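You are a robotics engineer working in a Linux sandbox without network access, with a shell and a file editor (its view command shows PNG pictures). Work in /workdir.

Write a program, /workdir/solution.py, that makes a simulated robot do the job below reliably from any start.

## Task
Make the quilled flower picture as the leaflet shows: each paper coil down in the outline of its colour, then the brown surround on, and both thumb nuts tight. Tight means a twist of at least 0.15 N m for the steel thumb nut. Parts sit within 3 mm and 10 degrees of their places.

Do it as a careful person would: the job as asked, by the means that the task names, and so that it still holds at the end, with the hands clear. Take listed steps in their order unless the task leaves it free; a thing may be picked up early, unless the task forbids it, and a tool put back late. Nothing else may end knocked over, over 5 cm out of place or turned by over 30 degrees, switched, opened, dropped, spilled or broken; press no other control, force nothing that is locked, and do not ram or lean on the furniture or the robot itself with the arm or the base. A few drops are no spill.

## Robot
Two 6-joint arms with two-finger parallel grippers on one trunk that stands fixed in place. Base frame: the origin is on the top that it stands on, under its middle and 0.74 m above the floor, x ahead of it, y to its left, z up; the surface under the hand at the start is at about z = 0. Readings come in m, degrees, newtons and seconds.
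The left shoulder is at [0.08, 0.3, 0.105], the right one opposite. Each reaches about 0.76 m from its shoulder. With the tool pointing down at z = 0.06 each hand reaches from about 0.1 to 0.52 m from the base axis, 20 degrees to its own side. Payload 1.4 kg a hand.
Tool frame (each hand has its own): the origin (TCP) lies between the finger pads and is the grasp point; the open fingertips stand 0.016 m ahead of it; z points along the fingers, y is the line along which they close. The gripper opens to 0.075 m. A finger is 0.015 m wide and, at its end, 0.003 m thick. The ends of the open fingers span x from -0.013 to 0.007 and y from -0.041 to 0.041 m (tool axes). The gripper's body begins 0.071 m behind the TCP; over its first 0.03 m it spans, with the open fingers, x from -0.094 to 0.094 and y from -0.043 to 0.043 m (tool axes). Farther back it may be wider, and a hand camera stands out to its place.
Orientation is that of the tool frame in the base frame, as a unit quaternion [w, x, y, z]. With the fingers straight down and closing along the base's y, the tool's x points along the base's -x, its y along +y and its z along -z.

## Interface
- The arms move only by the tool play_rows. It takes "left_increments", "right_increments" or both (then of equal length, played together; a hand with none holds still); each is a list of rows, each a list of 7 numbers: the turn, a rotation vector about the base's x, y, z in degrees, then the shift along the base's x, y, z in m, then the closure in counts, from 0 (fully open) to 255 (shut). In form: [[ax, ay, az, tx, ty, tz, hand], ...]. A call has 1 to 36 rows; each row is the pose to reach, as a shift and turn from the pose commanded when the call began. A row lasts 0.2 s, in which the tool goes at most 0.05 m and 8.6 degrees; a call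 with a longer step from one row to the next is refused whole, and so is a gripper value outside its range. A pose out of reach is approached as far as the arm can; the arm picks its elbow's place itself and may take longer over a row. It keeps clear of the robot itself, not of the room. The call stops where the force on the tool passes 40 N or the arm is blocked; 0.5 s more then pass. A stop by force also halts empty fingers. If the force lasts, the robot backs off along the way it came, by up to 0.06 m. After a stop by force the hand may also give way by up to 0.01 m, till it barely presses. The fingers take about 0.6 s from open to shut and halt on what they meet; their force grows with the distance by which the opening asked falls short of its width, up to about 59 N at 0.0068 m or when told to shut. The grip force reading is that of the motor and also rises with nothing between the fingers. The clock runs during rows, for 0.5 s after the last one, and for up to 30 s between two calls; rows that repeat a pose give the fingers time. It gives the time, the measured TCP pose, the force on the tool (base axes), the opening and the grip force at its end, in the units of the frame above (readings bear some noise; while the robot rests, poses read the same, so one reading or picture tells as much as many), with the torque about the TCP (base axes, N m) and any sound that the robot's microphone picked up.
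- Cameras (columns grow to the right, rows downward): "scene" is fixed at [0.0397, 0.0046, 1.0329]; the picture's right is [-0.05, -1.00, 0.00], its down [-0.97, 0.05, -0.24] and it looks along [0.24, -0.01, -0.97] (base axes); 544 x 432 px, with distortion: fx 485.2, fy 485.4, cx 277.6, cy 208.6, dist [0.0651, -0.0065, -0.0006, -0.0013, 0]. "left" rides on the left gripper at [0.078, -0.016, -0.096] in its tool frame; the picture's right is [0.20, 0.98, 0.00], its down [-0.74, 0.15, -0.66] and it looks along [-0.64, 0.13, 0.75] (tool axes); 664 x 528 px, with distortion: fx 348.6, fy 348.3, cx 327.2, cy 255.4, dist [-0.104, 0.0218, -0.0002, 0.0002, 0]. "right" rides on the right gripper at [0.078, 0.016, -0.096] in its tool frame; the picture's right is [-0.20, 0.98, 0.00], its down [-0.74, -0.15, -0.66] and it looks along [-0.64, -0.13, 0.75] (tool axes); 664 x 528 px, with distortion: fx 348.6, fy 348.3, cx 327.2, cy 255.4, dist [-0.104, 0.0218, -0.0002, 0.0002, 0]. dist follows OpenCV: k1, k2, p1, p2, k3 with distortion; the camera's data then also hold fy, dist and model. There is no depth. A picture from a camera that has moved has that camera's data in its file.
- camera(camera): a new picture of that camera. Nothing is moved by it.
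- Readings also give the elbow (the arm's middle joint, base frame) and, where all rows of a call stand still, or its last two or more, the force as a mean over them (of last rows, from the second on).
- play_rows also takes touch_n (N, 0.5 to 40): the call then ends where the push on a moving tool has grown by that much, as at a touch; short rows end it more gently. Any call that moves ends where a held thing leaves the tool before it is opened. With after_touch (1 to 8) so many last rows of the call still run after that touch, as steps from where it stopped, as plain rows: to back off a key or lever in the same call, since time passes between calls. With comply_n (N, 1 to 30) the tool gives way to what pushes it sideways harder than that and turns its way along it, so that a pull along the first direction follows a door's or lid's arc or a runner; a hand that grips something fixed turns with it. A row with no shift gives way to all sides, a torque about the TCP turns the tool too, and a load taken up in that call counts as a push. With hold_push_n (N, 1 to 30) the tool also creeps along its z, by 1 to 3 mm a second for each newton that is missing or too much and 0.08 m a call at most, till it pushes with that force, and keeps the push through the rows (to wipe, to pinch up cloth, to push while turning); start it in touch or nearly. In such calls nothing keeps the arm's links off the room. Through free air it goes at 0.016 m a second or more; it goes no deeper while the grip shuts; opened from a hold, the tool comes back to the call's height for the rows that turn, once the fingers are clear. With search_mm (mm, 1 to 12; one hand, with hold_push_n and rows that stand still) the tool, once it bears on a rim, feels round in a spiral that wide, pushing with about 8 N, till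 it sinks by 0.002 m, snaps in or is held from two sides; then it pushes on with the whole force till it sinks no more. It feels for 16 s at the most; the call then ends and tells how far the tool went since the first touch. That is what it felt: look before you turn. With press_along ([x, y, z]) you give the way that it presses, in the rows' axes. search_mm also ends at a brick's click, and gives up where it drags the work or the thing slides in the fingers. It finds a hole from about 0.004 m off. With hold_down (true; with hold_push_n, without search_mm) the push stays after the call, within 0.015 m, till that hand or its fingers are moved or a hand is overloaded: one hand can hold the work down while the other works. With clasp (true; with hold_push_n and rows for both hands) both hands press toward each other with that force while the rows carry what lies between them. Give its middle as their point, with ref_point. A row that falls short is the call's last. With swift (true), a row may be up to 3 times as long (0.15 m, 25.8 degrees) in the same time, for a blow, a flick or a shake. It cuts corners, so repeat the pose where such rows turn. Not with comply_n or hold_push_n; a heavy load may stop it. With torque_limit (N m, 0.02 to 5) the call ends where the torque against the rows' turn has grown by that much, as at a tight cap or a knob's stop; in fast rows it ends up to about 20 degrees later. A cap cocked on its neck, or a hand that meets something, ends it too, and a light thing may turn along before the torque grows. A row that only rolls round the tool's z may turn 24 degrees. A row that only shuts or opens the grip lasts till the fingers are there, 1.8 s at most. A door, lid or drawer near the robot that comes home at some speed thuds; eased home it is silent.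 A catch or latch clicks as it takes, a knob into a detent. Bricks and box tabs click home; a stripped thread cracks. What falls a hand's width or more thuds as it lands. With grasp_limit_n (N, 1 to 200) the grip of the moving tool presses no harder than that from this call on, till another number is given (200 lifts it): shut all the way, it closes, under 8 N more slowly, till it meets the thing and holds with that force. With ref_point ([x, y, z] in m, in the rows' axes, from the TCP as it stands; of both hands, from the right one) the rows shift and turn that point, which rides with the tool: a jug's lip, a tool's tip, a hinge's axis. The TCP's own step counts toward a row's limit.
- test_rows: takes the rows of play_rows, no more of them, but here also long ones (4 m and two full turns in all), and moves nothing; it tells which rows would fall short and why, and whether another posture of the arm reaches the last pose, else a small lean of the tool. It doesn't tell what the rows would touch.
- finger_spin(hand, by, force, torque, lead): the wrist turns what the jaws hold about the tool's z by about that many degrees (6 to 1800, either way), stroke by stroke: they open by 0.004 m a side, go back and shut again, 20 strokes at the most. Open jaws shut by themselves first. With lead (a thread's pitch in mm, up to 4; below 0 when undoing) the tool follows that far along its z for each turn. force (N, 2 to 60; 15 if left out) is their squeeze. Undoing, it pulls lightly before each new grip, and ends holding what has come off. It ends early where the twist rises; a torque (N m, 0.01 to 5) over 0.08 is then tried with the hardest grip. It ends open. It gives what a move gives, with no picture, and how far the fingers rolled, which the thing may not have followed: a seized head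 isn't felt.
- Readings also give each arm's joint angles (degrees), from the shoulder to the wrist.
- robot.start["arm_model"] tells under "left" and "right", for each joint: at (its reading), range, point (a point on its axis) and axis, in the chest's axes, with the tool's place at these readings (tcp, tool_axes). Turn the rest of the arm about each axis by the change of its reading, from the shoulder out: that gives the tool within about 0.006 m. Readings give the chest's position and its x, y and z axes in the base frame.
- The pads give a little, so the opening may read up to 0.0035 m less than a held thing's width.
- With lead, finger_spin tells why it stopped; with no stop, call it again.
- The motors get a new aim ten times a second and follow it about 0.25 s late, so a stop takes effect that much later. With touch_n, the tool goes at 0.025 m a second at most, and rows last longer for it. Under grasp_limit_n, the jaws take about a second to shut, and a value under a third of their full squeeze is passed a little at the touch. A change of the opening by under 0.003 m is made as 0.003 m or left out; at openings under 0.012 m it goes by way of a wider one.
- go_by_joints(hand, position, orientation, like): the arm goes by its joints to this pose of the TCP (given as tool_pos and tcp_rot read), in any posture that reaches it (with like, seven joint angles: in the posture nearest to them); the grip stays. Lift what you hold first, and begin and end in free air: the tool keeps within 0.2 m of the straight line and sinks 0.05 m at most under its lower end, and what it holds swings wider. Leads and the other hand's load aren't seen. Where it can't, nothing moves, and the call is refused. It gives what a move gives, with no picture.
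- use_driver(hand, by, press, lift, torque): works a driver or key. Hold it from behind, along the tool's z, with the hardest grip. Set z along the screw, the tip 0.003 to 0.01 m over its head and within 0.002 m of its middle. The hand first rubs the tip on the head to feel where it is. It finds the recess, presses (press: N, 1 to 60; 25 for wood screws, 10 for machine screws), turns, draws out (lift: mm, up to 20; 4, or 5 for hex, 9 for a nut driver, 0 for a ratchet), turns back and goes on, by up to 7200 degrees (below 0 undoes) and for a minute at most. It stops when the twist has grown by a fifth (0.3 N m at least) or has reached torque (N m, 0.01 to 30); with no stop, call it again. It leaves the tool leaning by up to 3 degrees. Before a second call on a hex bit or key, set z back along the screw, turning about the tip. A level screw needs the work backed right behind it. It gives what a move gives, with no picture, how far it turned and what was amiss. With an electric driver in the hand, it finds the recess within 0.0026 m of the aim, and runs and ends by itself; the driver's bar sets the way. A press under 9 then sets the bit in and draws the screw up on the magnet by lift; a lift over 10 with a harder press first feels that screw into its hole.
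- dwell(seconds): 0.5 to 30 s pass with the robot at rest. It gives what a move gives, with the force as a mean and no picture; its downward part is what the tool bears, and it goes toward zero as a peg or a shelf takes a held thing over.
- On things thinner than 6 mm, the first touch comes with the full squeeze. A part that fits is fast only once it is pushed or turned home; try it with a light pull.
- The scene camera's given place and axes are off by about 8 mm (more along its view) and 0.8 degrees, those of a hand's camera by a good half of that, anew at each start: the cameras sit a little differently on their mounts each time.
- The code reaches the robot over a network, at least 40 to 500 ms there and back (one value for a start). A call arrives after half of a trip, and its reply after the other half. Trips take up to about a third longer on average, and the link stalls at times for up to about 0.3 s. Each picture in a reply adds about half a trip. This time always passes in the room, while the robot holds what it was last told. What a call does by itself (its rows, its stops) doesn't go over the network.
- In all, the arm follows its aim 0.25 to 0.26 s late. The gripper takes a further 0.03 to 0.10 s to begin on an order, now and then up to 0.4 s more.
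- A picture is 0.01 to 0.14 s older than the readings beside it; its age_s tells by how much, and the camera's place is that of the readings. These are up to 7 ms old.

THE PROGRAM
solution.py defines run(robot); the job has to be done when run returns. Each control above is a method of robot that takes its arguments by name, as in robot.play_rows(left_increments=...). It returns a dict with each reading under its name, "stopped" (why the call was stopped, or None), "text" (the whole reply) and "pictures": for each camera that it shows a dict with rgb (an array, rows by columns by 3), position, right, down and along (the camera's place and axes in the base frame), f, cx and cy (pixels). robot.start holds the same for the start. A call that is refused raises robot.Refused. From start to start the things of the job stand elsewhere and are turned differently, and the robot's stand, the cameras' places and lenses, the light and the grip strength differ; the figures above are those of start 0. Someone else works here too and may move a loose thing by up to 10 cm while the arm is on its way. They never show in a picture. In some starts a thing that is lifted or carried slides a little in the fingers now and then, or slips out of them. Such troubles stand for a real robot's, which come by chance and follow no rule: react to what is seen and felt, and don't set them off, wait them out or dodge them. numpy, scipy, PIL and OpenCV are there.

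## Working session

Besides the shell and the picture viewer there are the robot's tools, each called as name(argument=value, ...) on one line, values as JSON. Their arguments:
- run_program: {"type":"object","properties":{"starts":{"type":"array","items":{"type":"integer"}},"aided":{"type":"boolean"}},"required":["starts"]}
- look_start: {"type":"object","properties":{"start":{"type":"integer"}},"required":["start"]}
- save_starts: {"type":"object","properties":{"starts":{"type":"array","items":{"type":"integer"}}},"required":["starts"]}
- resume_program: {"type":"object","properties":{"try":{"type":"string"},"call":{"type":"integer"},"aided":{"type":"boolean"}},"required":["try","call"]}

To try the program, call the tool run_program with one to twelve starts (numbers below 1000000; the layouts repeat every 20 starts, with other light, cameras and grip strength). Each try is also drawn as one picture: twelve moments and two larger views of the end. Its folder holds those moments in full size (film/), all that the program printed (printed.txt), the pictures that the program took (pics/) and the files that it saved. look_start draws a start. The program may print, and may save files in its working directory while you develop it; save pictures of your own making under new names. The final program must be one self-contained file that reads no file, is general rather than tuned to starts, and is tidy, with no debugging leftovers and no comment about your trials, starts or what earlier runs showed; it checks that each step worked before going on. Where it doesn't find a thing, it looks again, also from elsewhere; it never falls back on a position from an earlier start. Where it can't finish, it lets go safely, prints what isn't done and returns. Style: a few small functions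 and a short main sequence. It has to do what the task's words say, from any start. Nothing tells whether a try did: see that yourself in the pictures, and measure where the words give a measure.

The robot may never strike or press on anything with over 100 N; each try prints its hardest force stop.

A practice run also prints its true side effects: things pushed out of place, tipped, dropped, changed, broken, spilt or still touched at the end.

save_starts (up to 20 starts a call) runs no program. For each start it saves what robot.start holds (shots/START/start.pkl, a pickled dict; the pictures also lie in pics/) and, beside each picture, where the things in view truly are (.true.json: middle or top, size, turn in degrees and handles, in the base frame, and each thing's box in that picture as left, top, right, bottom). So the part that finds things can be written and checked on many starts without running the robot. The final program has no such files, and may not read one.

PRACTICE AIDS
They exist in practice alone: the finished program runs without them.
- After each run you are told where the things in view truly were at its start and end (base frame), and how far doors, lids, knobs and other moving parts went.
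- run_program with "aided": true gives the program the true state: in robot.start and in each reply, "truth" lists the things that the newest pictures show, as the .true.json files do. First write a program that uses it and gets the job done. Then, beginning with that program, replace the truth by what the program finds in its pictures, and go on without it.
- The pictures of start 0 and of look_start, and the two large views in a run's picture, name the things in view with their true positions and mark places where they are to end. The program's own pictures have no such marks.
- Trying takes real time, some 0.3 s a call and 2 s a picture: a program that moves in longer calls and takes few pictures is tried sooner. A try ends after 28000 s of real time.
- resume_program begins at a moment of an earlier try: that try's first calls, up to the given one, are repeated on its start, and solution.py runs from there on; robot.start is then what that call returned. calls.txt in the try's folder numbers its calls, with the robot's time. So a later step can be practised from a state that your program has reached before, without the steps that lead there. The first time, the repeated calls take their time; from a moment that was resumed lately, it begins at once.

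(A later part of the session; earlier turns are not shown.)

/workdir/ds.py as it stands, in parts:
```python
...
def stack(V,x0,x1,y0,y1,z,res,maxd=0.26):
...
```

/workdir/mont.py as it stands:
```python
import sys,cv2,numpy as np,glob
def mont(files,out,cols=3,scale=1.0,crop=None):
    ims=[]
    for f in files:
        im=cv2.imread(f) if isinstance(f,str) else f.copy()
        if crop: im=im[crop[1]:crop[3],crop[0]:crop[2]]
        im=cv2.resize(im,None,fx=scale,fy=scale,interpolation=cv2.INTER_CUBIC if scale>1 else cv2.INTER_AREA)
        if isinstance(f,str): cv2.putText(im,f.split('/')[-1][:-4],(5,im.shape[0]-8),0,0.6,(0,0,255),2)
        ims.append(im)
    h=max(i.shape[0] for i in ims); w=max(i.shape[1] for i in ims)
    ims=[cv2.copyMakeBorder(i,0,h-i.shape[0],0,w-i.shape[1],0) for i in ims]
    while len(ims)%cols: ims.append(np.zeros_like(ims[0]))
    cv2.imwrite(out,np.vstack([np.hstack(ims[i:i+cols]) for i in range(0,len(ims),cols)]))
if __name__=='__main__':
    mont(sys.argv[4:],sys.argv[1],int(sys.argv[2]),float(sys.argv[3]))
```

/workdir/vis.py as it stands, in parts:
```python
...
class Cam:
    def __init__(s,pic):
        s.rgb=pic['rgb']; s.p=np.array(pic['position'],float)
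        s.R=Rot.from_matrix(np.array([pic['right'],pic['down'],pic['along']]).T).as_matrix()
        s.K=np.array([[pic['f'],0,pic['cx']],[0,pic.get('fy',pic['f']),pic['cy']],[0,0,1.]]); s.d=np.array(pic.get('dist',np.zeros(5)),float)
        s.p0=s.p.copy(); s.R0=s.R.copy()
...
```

View /workdir/v/a.png

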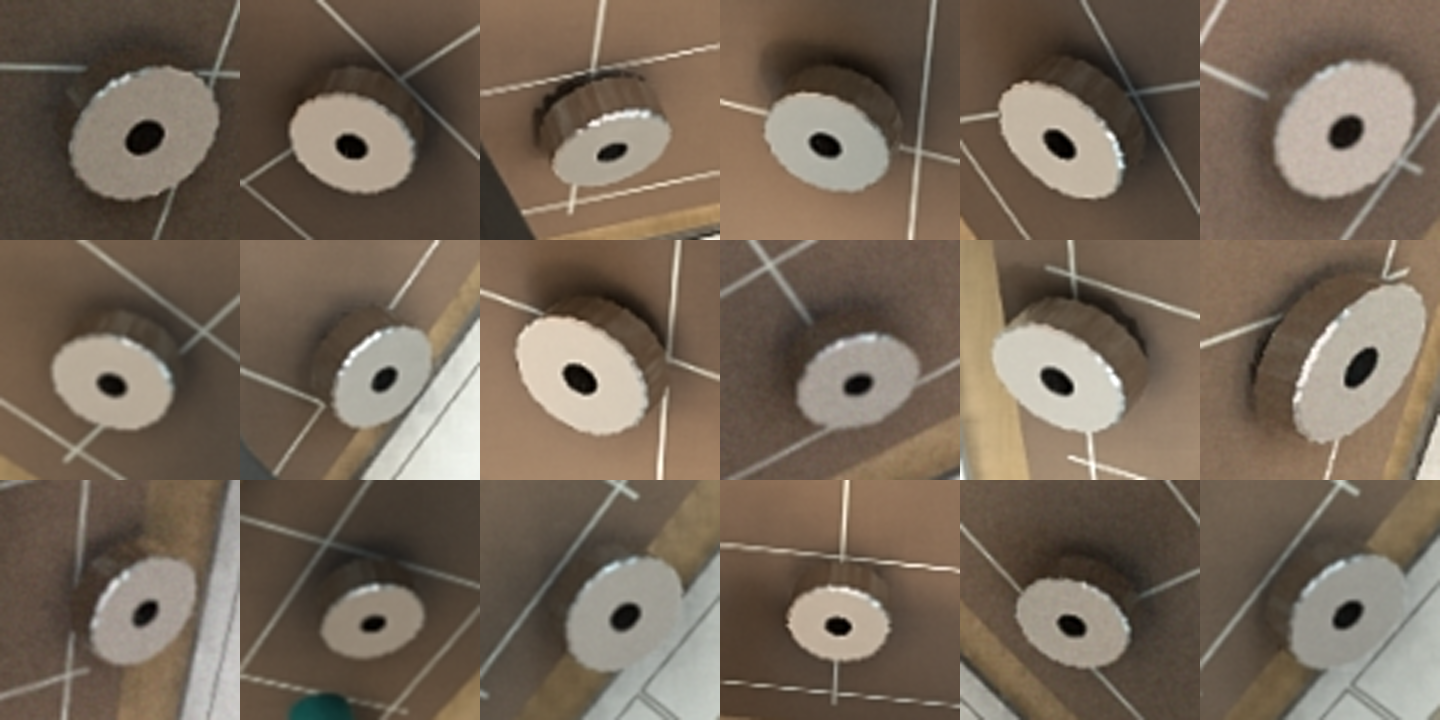

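View /workdir/v/b.png

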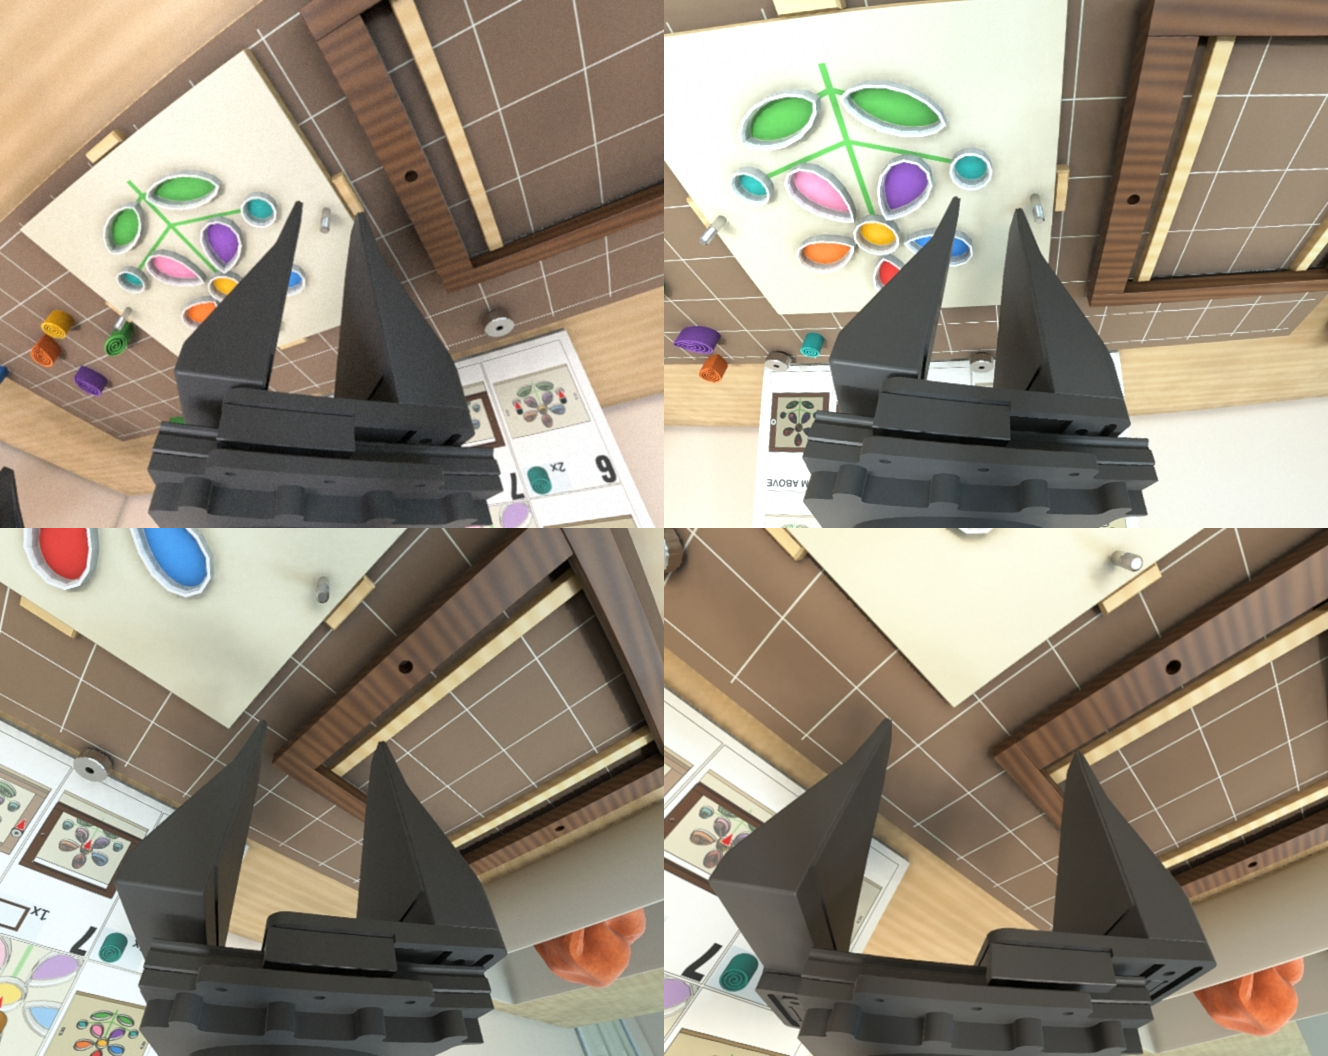

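```bash
mkdir -p /workdir/src && cd /workdir && cat > src/a_geometry.py <<'E'
"""Makes the quilled flower picture: ten coils, the surround, two thumb nuts.

Lengths are in mm and angles in degrees. Poses are 4x4 matrices, often stacks of them. The world
frame lies on the table under the middle of the picture panel, with x away from the robot and z up.
The arms read their own place poorly, so every hand picture is matched to the board's grid and the
flower's outlines, and a Kalman filter learns from that where each hand truly is.
"""
from collections import namedtuple

import cv2
import numpy as np
from numpy.linalg import inv, norm
from scipy.spatial.transform import Rotation

X, Y, Z = AXES = np.eye(3)


# ---------------------------------------------------------------- poses

def pose(place=(0, 0, 0), turn=(0, 0, 0)):
    """Poses from places and rotation vectors."""
    place, turn = np.broadcast_arrays(np.asarray(place, float), np.asarray(turn, float))
    T = np.zeros(place.shape[:-1] + (4, 4))
    T[..., :3, :3] = Rotation.from_rotvec(np.radians(turn.reshape(-1, 3))).as_matrix().reshape(place.shape + (3,))
    T[..., :3, 3] = place
    T[..., 3, 3] = 1
    return T


def about(axis, angle):
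    return pose(turn=np.multiply.outer(angle, axis))


def frame(place, x, y, z):
    T = pose(place)
    T[:3, :3] = Rotation.from_matrix(np.column_stack([x, y, z])).as_matrix()
    return T


def nudge(T, twist):
    """T shifted by twist[:3] and turned about its own origin by twist[3:], both in world axes."""
    twist = np.asarray(twist, float)
    moved = pose(turn=twist[..., 3:]) @ T
    moved[..., :3, 3] = T[..., :3, 3] + twist[..., :3]
    return moved


def gap(T, U):
    """The twist that takes T to U."""
    R = U[..., :3, :3] @ np.swapaxes(T[..., :3, :3], -1, -2)
    turn = Rotation.from_matrix(R.reshape(-1, 3, 3)).as_rotvec(degrees=True)
    return np.concatenate([U[..., :3, 3] - T[..., :3, 3], turn.reshape(R.shape[:-1])], -1)


def carried(T, points):
    return points @ np.swapaxes(T[..., :3, :3], -1, -2) + T[..., None, :3, 3]


def unit(v):
    return v / (norm(v, axis=-1, keepdims=True) + 1e-12)


def slant(T, direction=Z):
    """The angle between the z axis of T and a direction."""
    return np.degrees(np.arccos(np.clip(T[..., :3, 2] @ direction, -1, 1)))


def lattice(*axes):
    return np.stack(np.meshgrid(*axes, indexing="ij"), -1).reshape(-1, len(axes)).astype(float)


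def rectangle(x0, x1, y0, y1):
    return np.array([(x0, y0), (x1, y0), (x1, y1), (x0, y1)], float)


def at_height(points, z):
    return np.column_stack([points, np.full(len(points), float(z))])


def closed(polygon):
    return np.vstack([polygon, polygon[:1]])


# ---------------------------------------------------------------- the things of the job

STEP, BRIGHT_LINE, DARK_LINE = (-1, 0, 1), (-.5, 1, -.5), (.5, -1, .5)


def edge(curve, kind, spacing, side=None, flank=0.1):
    """Marks along a curve: a point, one a little ahead, one to the (brighter) side, and the kind."""
    curve = np.asarray(curve, float)
    run = np.r_[0, np.cumsum(norm(np.diff(curve, axis=0), axis=1))]
    count = max(1, round(run[-1] / spacing))
    stops = (np.arange(count) + .5) * run[-1] / count
    here, ahead = (np.column_stack([np.interp(stops + d, run, c) for c in curve.T]) for d in (0, .2))
    across = unit(np.cross(Z, ahead - here)) if side is None else np.asarray(side)
    return np.stack([here, ahead, here + flank * across, np.tile(kind, (count, 1))], 1)


class Shape:
    """A prism along z whose outline may be pointed at its -x and +x ends."""

    def __init__(self, length, width, height, points=(.5, .5), turns=0, phase=0):
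        self.length, self.width, self.height, self.points = length, width, height, points
        self.turns, self.phase = turns, phase
        self.round = length == width
        self.belly = length / 2 * (points[0] - points[1]) / sum(points)
        self.twists = np.arange(0, 360, 30 if self.round else 180 if points[0] == points[1] else 360)
        ring = self.outline(np.arange(24) * np.pi / 12)
        self.corners = np.vstack([at_height(ring, -height / 2), at_height(ring, height / 2)])

    def outline(self, t, inset=0.0):
        a, b = self.points
        bulge = ((1 + np.cos(t)) * (a + b) / (2 * a)) ** a * ((1 - np.cos(t)) * (a + b) / (2 * b)) ** b
        return np.column_stack([(self.length / 2 - inset) * np.cos(t),
                                (self.width / 2 - inset) * np.sign(np.sin(t)) * bulge])

    def rim(self, offset):
        """The 14-sided wall that stands round a coil on the panel."""
        corners = self.outline(np.arange(14) * np.pi / 7)
        normals = unit(np.roll(corners, -1, 0) - corners)[:, ::-1] * (1, -1)
        mitres = unit(normals + np.roll(normals, 1, 0))
        return corners + offset * mitres / (mitres * normals).sum(1, keepdims=True)

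    def face(self, side):
        """Marks on the upper (1) or lower (-1) face: a coil's spiral, or a nut's rim and hole."""
        z, lap = side * self.height / 2, np.linspace(0, 2 * np.pi, 100)
        if not self.turns:
            return np.vstack([edge(at_height(self.outline(lap), z), STEP, 2),
                              edge(at_height(self.outline(-lap, self.width / 2 - 3), z), STEP, .6)])
        t = np.linspace(.6, self.turns - .4, 400)
        spiral = self.outline(self.phase + 2 * np.pi * t, .7) * (.06 + .94 * t / self.turns)[:, None]
        return np.vstack([edge(at_height(curve, z), BRIGHT_LINE, 1.5, flank=.9)
                          for curve in (spiral, self.outline(lap, .7))])


CENTRE = Shape(24, 24, 17, turns=4)
PETAL = Shape(40, 24, 17, (.835, .477), turns=4, phase=np.pi)
LEAF = Shape(46, 18, 17, (.8, .8), turns=3)
BUD = Shape(18, 18, 17, turns=3)
NUT = Shape(24.4, 24.4, 14)
SHAPES = dict(yellow=CENTRE, orange=PETAL, red=PETAL, blue=PETAL, purple=PETAL, pink=PETAL,
              green=LEAF, teal=BUD, steel=NUT)

BOARD_TOP, PANEL_TOP, RIM_TOP, SURROUND_TOP, STUD_TOP = 16, 28, 35, 40, 52
BOARD, PANEL = rectangle(-120, 210, -400, 400), rectangle(-105, 105, -115, 115)
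STUDS = np.array([(0, 102.5), (0, -102.5)])
Slot = namedtuple("Slot", "colour pose")


def slot(colour, x, y, yaw, out=0.0):
    return Slot(colour, pose((x, y, PANEL_TOP + SHAPES[colour].height / 2), yaw * Z) @ pose(out * X))


FLOWER = [slot("yellow", 20, 0, 90),
          slot("orange", 20, 0, -72, 41.5), slot("red", 20, 0, 0, 41.5), slot("blue", 20, 0, 72, 41.5),
          slot("purple", 20, 0, 144, 41.5), slot("pink", 20, 0, -144, 41.5),
          slot("green", -61.5, -31.06, -70), slot("green", -61.5, 31.06, 70),
          slot("teal", -24.3, -66.1, 90), slot("teal", -24.3, 66.1, 90)]
STEMS = [((5, 0), (-85.5, 0)), ((-45, 0), (-28, 55)), ((-45, 0), (-28, -55))]


def rim_of(place, offset, z):
    return at_height(carried(place.pose, at_height(SHAPES[place.colour].rim(offset), 0))[:, :2], z)


def landmarks():
    """Marks of the board's grid, the panel's edges, the stems and the rims."""
    grid = [((x, -385), (x, 385)) for x in range(-105, 196, 50)]
    grid += [((-105, y), (195, y)) for y in range(-375, 376, 50)]
    marks = [edge(at_height(np.array(line) - (.35, .4), BOARD_TOP), BRIGHT_LINE, 6.25, flank=.8) for line in grid]
    marks += [edge(at_height(np.array(line), PANEL_TOP), DARK_LINE, 4, flank=2) for line in STEMS]
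    marks += [edge(closed(rim_of(place, 3, RIM_TOP)), STEP, 3.5) for place in FLOWER]
    return np.vstack(marks + [edge(closed(at_height(PANEL, PANEL_TOP)), STEP, 5)])


LANDMARKS = landmarks()


# ---------------------------------------------------------------- the hand

TIP = 15.7
FINGER = ((0, 2.9), (6, 3.8), (12, 4.8), (20, 6.3), (30, 9), (40, 18), (55, 31), (72, 35))


def finger(side, opening):
    """Points on a finger in the tool frame; FINGER gives its thickness by the height over its tip."""
    return np.array([(x, side * (opening / 2 + y), TIP - h) for h, thick in FINGER
                     for x in np.linspace(-6 - .77 * min(h, 60), 6.1, 3 + h // 12) for y in (0, thick)])


def finger_marks(opening):
    """The finger edges that the hand's camera sees against the background."""
    marks, h = [], np.linspace(1, 30, 8)
    for s in (1, -1):
        y = s * opening / 2
        outer = np.column_stack([6.1 + 0 * h, y + s * (2.84 + .139 * h + .0015 * h * h), TIP - h])
        marks += [edge(outer, STEP, 2, s * Y), edge([(-6.8, y, TIP - 1), (-29.1, y, TIP - 30)], STEP, 2.5, -s * Y),
                  edge([(4.5, y, TIP), (-4.5, y, TIP)], STEP, 1.8, -s * Y),
                  edge([(6.1, y + s * .8, TIP), (6.1, y + s * 2, TIP)], STEP, .4, Z)]
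    return np.vstack(marks)


PALM = lattice(np.linspace(-94, 14, 5), np.linspace(-62, 62, 6), (-50, -95))
WRIST = lattice((-80, -44, -8), (-36, 0, 36), (-140, -200))
LENS = lattice((50, 78, 110), (-36, 0, 36), (-82, -125))


def hand(opening):
    return np.vstack([finger(1, opening), finger(-1, opening), PALM, WRIST, LENS])


E
cat > src/b_vision.py <<'E'
# ---------------------------------------------------------------- pictures

HUES = dict(red=(340, 369, .45), pink=(9, 42, .2), purple=(42, 100, .35), blue=(110, 162, .3), teal=(162, 205, .35),
            green=(205, 260, .35), yellow=(260, 299, .45), orange=(299, 340, .5))
BOARD_CHROMA = np.array([.2, -.16])


def sample(image, pixels):
    flat = np.ascontiguousarray(pixels, np.float32).reshape(-1, pixels.shape[-2], 2)
    found = cv2.remap(image, flat, None, cv2.INTER_LINEAR, borderMode=cv2.BORDER_REPLICATE)
    return found.reshape(pixels.shape[:-1] + image.shape[2:])


def disc(diameter):
    return cv2.getStructuringElement(cv2.MORPH_ELLIPSE, (int(diameter) | 1,) * 2)


class View:
    """A picture, its camera's pose, and a mask of what the hand hides in it."""

    def __init__(self, picture, tint=(0, 0)):
        self.rgb = np.asarray(picture["rgb"], np.float32)
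        self.log = np.log(self.rgb + 20)
        self.grey = np.log(self.rgb.mean(2) + 10)
        self.pose = frame(1000 * np.array(picture["position"]), picture["right"], picture["down"], picture["along"])
        self.focal = np.array([picture["f"], picture.get("fy", picture["f"])])
        self.middle = np.array([picture["cx"], picture["cy"]])
        self.distortion = np.array(picture.get("dist", np.zeros(5)), float)
        self.hidden = np.zeros(self.grey.shape, np.uint8)
        soft = np.log(cv2.GaussianBlur(self.rgb, (0, 0), .7) + 8)
        self.chroma = soft[..., ::2] - soft[..., 1:2] - np.asarray(tint, np.float32)

    def project(self, points, camera=None):
        local = carried(inv(self.pose if camera is None else camera), points)
        flat = np.clip(local[..., :2] / np.maximum(local[..., 2:], 1), -4, 4)
        k1, k2, p1, p2, k3 = self.distortion
        r2 = np.minimum((flat * flat).sum(-1, keepdims=True), 2.5)
        bent = flat * (1 + r2 * (k1 + r2 * (k2 + r2 * k3)) + 2 * (flat * (p2, p1)).sum(-1, keepdims=True))
        return (bent + r2 * (p2, p1)) * self.focal + self.middle

    def rays(self, pixels):
        flat = cv2.undistortPoints(((np.asarray(pixels, float) - self.middle) / self.focal).reshape(-1, 1, 2),
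                                   np.eye(3), self.distortion)
        return at_height(flat[:, 0], 1) @ self.pose[:3, :3].T

    def on_level(self, pixels, z):
        rays = self.rays(pixels)
        return self.pose[:3, 3] + rays * ((z - self.pose[2, 3]) / np.minimum(rays[:, 2], -1e-3))[:, None]

    def scale(self, point):
        """Pixels per mm at a point."""
        return self.focal[0] / max((point - self.pose[:3, 3]) @ self.pose[:3, 2], 40)

    def sees(self, points, border=5):
        pixels = self.project(points)
        inside = ((pixels > border) & (pixels < np.array(self.grey.shape[::-1]) - border)).all(-1)
        return inside & (sample(self.hidden, pixels) == 0)

    def cover(self, mask, points, margin):
        """Paints the convex hull of the points into a mask."""
        hull = cv2.convexHull(np.round(self.project(points)).astype(np.int32))
        cv2.fillConvexPoly(mask, hull, 1)
        cv2.polylines(mask, [hull], True, 1, max(1, int(2 * margin)))

    def coloured(self, colour):
        low, high, strength = HUES[colour]
        hue = np.degrees(np.arctan2(self.chroma[..., 1], self.chroma[..., 0]))
        return (((hue - low) % 360 < high - low) & (norm(self.chroma, axis=2) > strength)
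                & (self.grey > 3.4) & (self.hidden == 0)).astype(np.uint8)


def blobs(mask, thinnest):
    """The pixels of each patch of a mask, without specks and lines."""
    mask = cv2.morphologyEx(mask, cv2.MORPH_CLOSE, disc(thinnest / 2))
    count, labels = cv2.connectedComponents(cv2.morphologyEx(mask, cv2.MORPH_OPEN, disc(thinnest)))
    return [np.argwhere(labels == i)[:, ::-1] for i in range(1, count)]


# ---------------------------------------------------------------- fitting models to pictures

def spread(shift, turn):
    return np.diag(np.r_[np.broadcast_to(shift, 3), np.broadcast_to(turn, 3)].astype(float))


def settle(misses, start, doubt, guess=None, rounds=6, soft=2.0):
    """Robust Gauss-Newton on poses near their starts; doubt is a root of the prior covariance.

    Gives the poses, their steps from the start in units of doubt, those steps' covariance and the cost."""
    step = np.zeros(start.shape[:-2] + (6,)) if guess is None else guess
    probes = np.vstack([np.zeros(6), .01 * np.eye(6)])
    for _ in range(rounds):
        miss = misses(nudge(start[..., None, :, :], (step[..., None, :] + probes) @ np.swapaxes(doubt, -1, -2)))
        slope = (miss[..., 1:, :] - miss[..., :1, :]) / .01
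        weighted = slope / (1 + (miss[..., :1, :] / soft) ** 2)
        covariance = inv(weighted @ np.swapaxes(slope, -1, -2) + np.eye(6))
        step = step - (covariance @ (weighted @ miss[..., 0, :, None] + step[..., None]))[..., 0]
    best = nudge(start, (doubt @ step[..., None])[..., 0])
    cost = soft ** 2 * np.log1p((misses(best) / soft) ** 2).sum(-1) + (step ** 2).sum(-1)
    return best, step, covariance, cost


def profiles(image, pixels, kinds, reach):
    """How well each mark matches the picture at a row of offsets across it."""
    normal = unit(pixels[1] - pixels[0])[:, ::-1] * (-1, 1)
    flank = ((pixels[2] - pixels[0]) * normal).sum(1)
    normal *= np.where(flank < 0, -1, 1)[:, None]
    offsets = np.arange(-2 * round(reach), 2 * round(reach) + 1) / 2
    across = offsets + np.multiply.outer([-1, 0, 1], np.abs(flank) + 1)[..., None]
    values = sample(image, pixels[0][:, None] + across[..., None] * normal[:, None])
    match = (values * kinds.T[..., None]).sum(0)
    return normal, offsets, match, match - np.abs(kinds[:, 1:2] * (values[0] - values[2])) / 2


def best_shift(normal, offsets, strength):
    """The picture shift under which most marks find their like."""
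    ticks = np.arange(-offsets[-1], offsets[-1] + .1, max(1, offsets[-1] / 14))
    shifts = lattice(ticks, ticks)
    shifts = shifts[norm(shifts, axis=1) <= offsets[-1]]
    table = cv2.GaussianBlur(np.clip(strength, 0, .4), (0, 1), 1 + offsets[-1] / 6)
    columns = np.round(2 * (shifts @ normal.T + offsets[-1])).astype(int)
    return shifts[table[np.arange(len(normal)), columns].sum(1).argmax()]


Fit = namedtuple("Fit", "pose covariance found score")


def track(image, project, marks, start, doubt, reach, window=3):
    """Fits a pose so that project(pose, points) lays the marks onto the picture's edges and lines."""
    best, step, rows = start, None, np.arange(len(marks))
    for stage, span in enumerate((reach + window, window, 3, 2)):
        pixels = np.stack([project(best, marks[:, i]) for i in range(3)])
        normal, offsets, match, strength = profiles(image, pixels, marks[:, 3], span)
        expected = normal @ best_shift(normal, offsets, strength) if stage == 0 else np.zeros(len(marks))
        near = np.abs(offsets - expected[:, None]) <= min(window, span)
        peak = np.clip(np.where(near, match, -9).argmax(1), 1, len(offsets) - 2)
        before, top, after = (match[rows, peak + i] for i in (-1, 0, 1))
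        offset = offsets[peak] + np.clip((after - before) / (4 * (2 * top - before - after) + 1e-6), -.5, .5)
        found = (strength[rows, peak] > .07) & (top >= np.maximum(before, after))
        weight = found / (.3 * np.sqrt(max(1, found.sum() / 80)) * (2.5, 1.5, 1, 1)[stage])
        aim = pixels[0] + offset[:, None] * normal
        best, step, covariance, _ = settle(lambda T: ((project(T, marks[:, 0]) - aim) * normal).sum(-1) * weight,
                                           start, doubt, step, 3, weight.max() * (2.5, 1, .6, .5)[stage] + 1e-6)
    found &= np.abs(((project(best, marks[:, 0]) - aim) * normal).sum(-1)) < .8
    return Fit(best, doubt @ covariance @ doubt.T, found, (np.minimum(top, .5) * found).mean())


def track_thing(view, marks, start, doubt, reach, image=None, window=2):
    """Fits the pose of a thing by those of its marks that are in sight."""
    seen = view.sees(carried(start, marks[:, 0]))
    if seen.sum() < .3 * len(marks):
        return Fit(start, doubt @ doubt.T, np.zeros(1, bool), 0.0)
    return track(view.grey if image is None else image, lambda T, points: view.project(carried(T, points)),
                 marks[seen], start, doubt, reach * view.scale(start[:3, 3]), window)


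def track_face(view, shape, start, doubt, reach):
    side = np.sign(start[:3, 2] @ (view.pose[:3, 3] - start[:3, 3]))
    return track_thing(view, shape.face(side), start, doubt, reach)


def find_flower(view):
    """The camera's pose in the world from the flower's coloured patches, or None."""
    patches = []
    for colour in HUES:
        for blob in blobs(view.coloured(colour), 4 * view.scale(np.zeros(3)) + 1):
            spot = view.on_level(blob.mean(0), RIM_TOP)[0]
            if 60 < len(blob) / view.scale(spot) ** 2 < 1100:
                patches += [(spot[:2] - place.pose[:2, 3], place.pose[:3, 3] - 5 * Z, blob.mean(0))
                            for place in FLOWER if place.colour == colour]
    if not patches:
        return None
    origins, places, pixels = map(np.array, zip(*patches))
    agree = max(norm(origins[:, None] - origins, axis=2) < 20, key=sum)
    if agree.sum() < 6:
        return None
    start = pose(-np.r_[np.median(origins[agree], 0), 0]) @ view.pose
    noise = view.scale(np.r_[origins[agree][0], PANEL_TOP])

    def misses(T):
        return (view.project(places[agree], T) - pixels[agree]).reshape(T.shape[:-2] + (-1,)) / noise

    return settle(misses, start, spread(25, 4))[0]


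E
cat src/a_geometry.py src/b_vision.py > quill.py
cat > t13.py <<'E'
from quill import *
import pickle, json
from mont import mont
COL=dict(red=(0,0,255),pink=(220,150,255),purple=(200,0,130),blue=(255,60,0),teal=(255,255,0),green=(0,220,0),yellow=(0,255,255),orange=(0,140,255))
ims=[]
for s in range(20):
    st=pickle.load(open(f'shots/{s}/start.pkl','rb')); T=json.load(open(f'shots/{s}/pics/000_scene.true.json'))['things']
    pc=np.array([t for t in T if t['name']=='picture panel'][0]['centre'])*1000; pc[2]=0
    v=View(st['pictures']['scene']); read=v.pose.copy(); c=find_flower(v)
    if c is None: print(s,'none'); continue
    v.pose=c; m=LANDMARKS[v.sees(LANDMARKS[:,0])]; m=m[~((np.abs(m[:,0,0])<110)&(np.abs(m[:,0,1])<120)&(m[:,0,2]<20))]
    f=track(v.log[...,2],lambda T,p:v.project(p,T),m,c,spread(15,1.5),6); v.pose=f.pose
    W=read@inv(f.pose)
    P=at_height(lattice(np.arange(-80,180,50),np.arange(-350,-130,50)),16); ch=np.median(sample(v.chroma,v.project(P)),0)
    print(s,f.found.sum(),len(m),gap(pose(pc),W).round(1),ch.round(2),sample(v.chroma,v.project(at_height(lattice((80,90),(-80,-60,60,80)),28))).mean(0).round(2))
    if s in (0,3,6,11,14,19):
        v=View(st['pictures']['scene'],ch-BOARD_CHROMA); im=(v.rgb[...,::-1]*.5).astype(np.uint8)
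        for k in HUES: im[v.coloured(k)>0]=COL[k]
        ims.append(im)
mont(ims,'v/a.png',3)
E
python3 t13.py
```

```text
0 1179 1834 [22.3 16.   8.3  0.6 -1.  -0.5] [ 0.17 -0.13] [ 0.01 -0.09]
1 1056 1834 [ 18.5   6.2 -15.7   0.   -0.    0.3] [ 0.26 -0.26] [ 0.09 -0.19]
2 1283 1834 [-14.9  17.1  -7.6   0.4   1.    0. ] [ 0.23 -0.19] [ 0.08 -0.14]
3 1209 1832 [ 12.2   5.  -15.7   0.3  -0.1  -0.3] [ 0.19 -0.22] [ 0.04 -0.18]
4 1279 1834 [-18.8  15.6 -10.1   0.1   0.6   0.6] [ 0.21 -0.27] [ 0.06 -0.22]
5 1238 1834 [ 14.7  -8.3 -18.4  -0.3   0.   -0.2] [ 0.2  -0.19] [ 0.06 -0.15]
6 1190 1834 [  1.7 -10.7 -10.7  -0.3   0.   -0.5] [ 0.25 -0.22] [ 0.1  -0.18]
7 1125 1834 [ 5.7  2.8 -5.3 -0.   0.1  0. ] [ 0.2 -0.2] [ 0.03 -0.13]
8 1235 1831 [ 2.1 20.5 -2.8  0.7  0.2  0.6] [ 0.18 -0.21] [ 0.03 -0.16]
9 1097 1834 [ 7.2 -2.   6.9 -0.4  0.3  0.7] [ 0.25 -0.24] [ 0.09 -0.18]
10 1268 1834 [ 2.7  3.5 -1.3  0.1  0.2 -0.1] [ 0.19 -0.26] [ 0.04 -0.21]
11 1120 1834 [  4.1   0.9 -27.6  -0.    0.2  -0.4] [ 0.22 -0.26] [ 0.06 -0.2 ]
12 1276 1834 [ -7.5 -18.6 -21.5  -1.    0.7  -0.5] [ 0.01 -0.08] [-0.12 -0.04]
13 1280 1834 [ 1.2 13.8 -9.8  0.4  0.5  0.8] [ 0.19 -0.26] [ 0.01 -0.2 ]
14 1050 1834 [  6.6  -9.3 -28.8  -0.5   0.3   0.2] [ 0.17 -0.22] [ 0.01 -0.16]
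15 1184 1834 [ 1.4  4.4 11.1  0.1 -0.  -0.4] [ 0.18 -0.22] [ 0.01 -0.15]
16 1211 1834 [13.2  2.7  7.2  0.2 -0.5 -0.3] [ 0.13 -0.17] [-0.03 -0.13]
17 1168 1834 [-0.7  8.4  7.4  0.7  0.5 -0.2] [ 0.18 -0.2 ] [ 0.03 -0.15]
18 1088 1834 [-10.3 -11.2  -7.3  -0.9   1.    0.8] [ 0.24 -0.22] [ 0.07 -0.15]
19 1274 1715 [ 13.4   1.6 -11.4  -0.    0.1   0.2] [ 0.2 -0.2] [ 0.05 -0.15]
```

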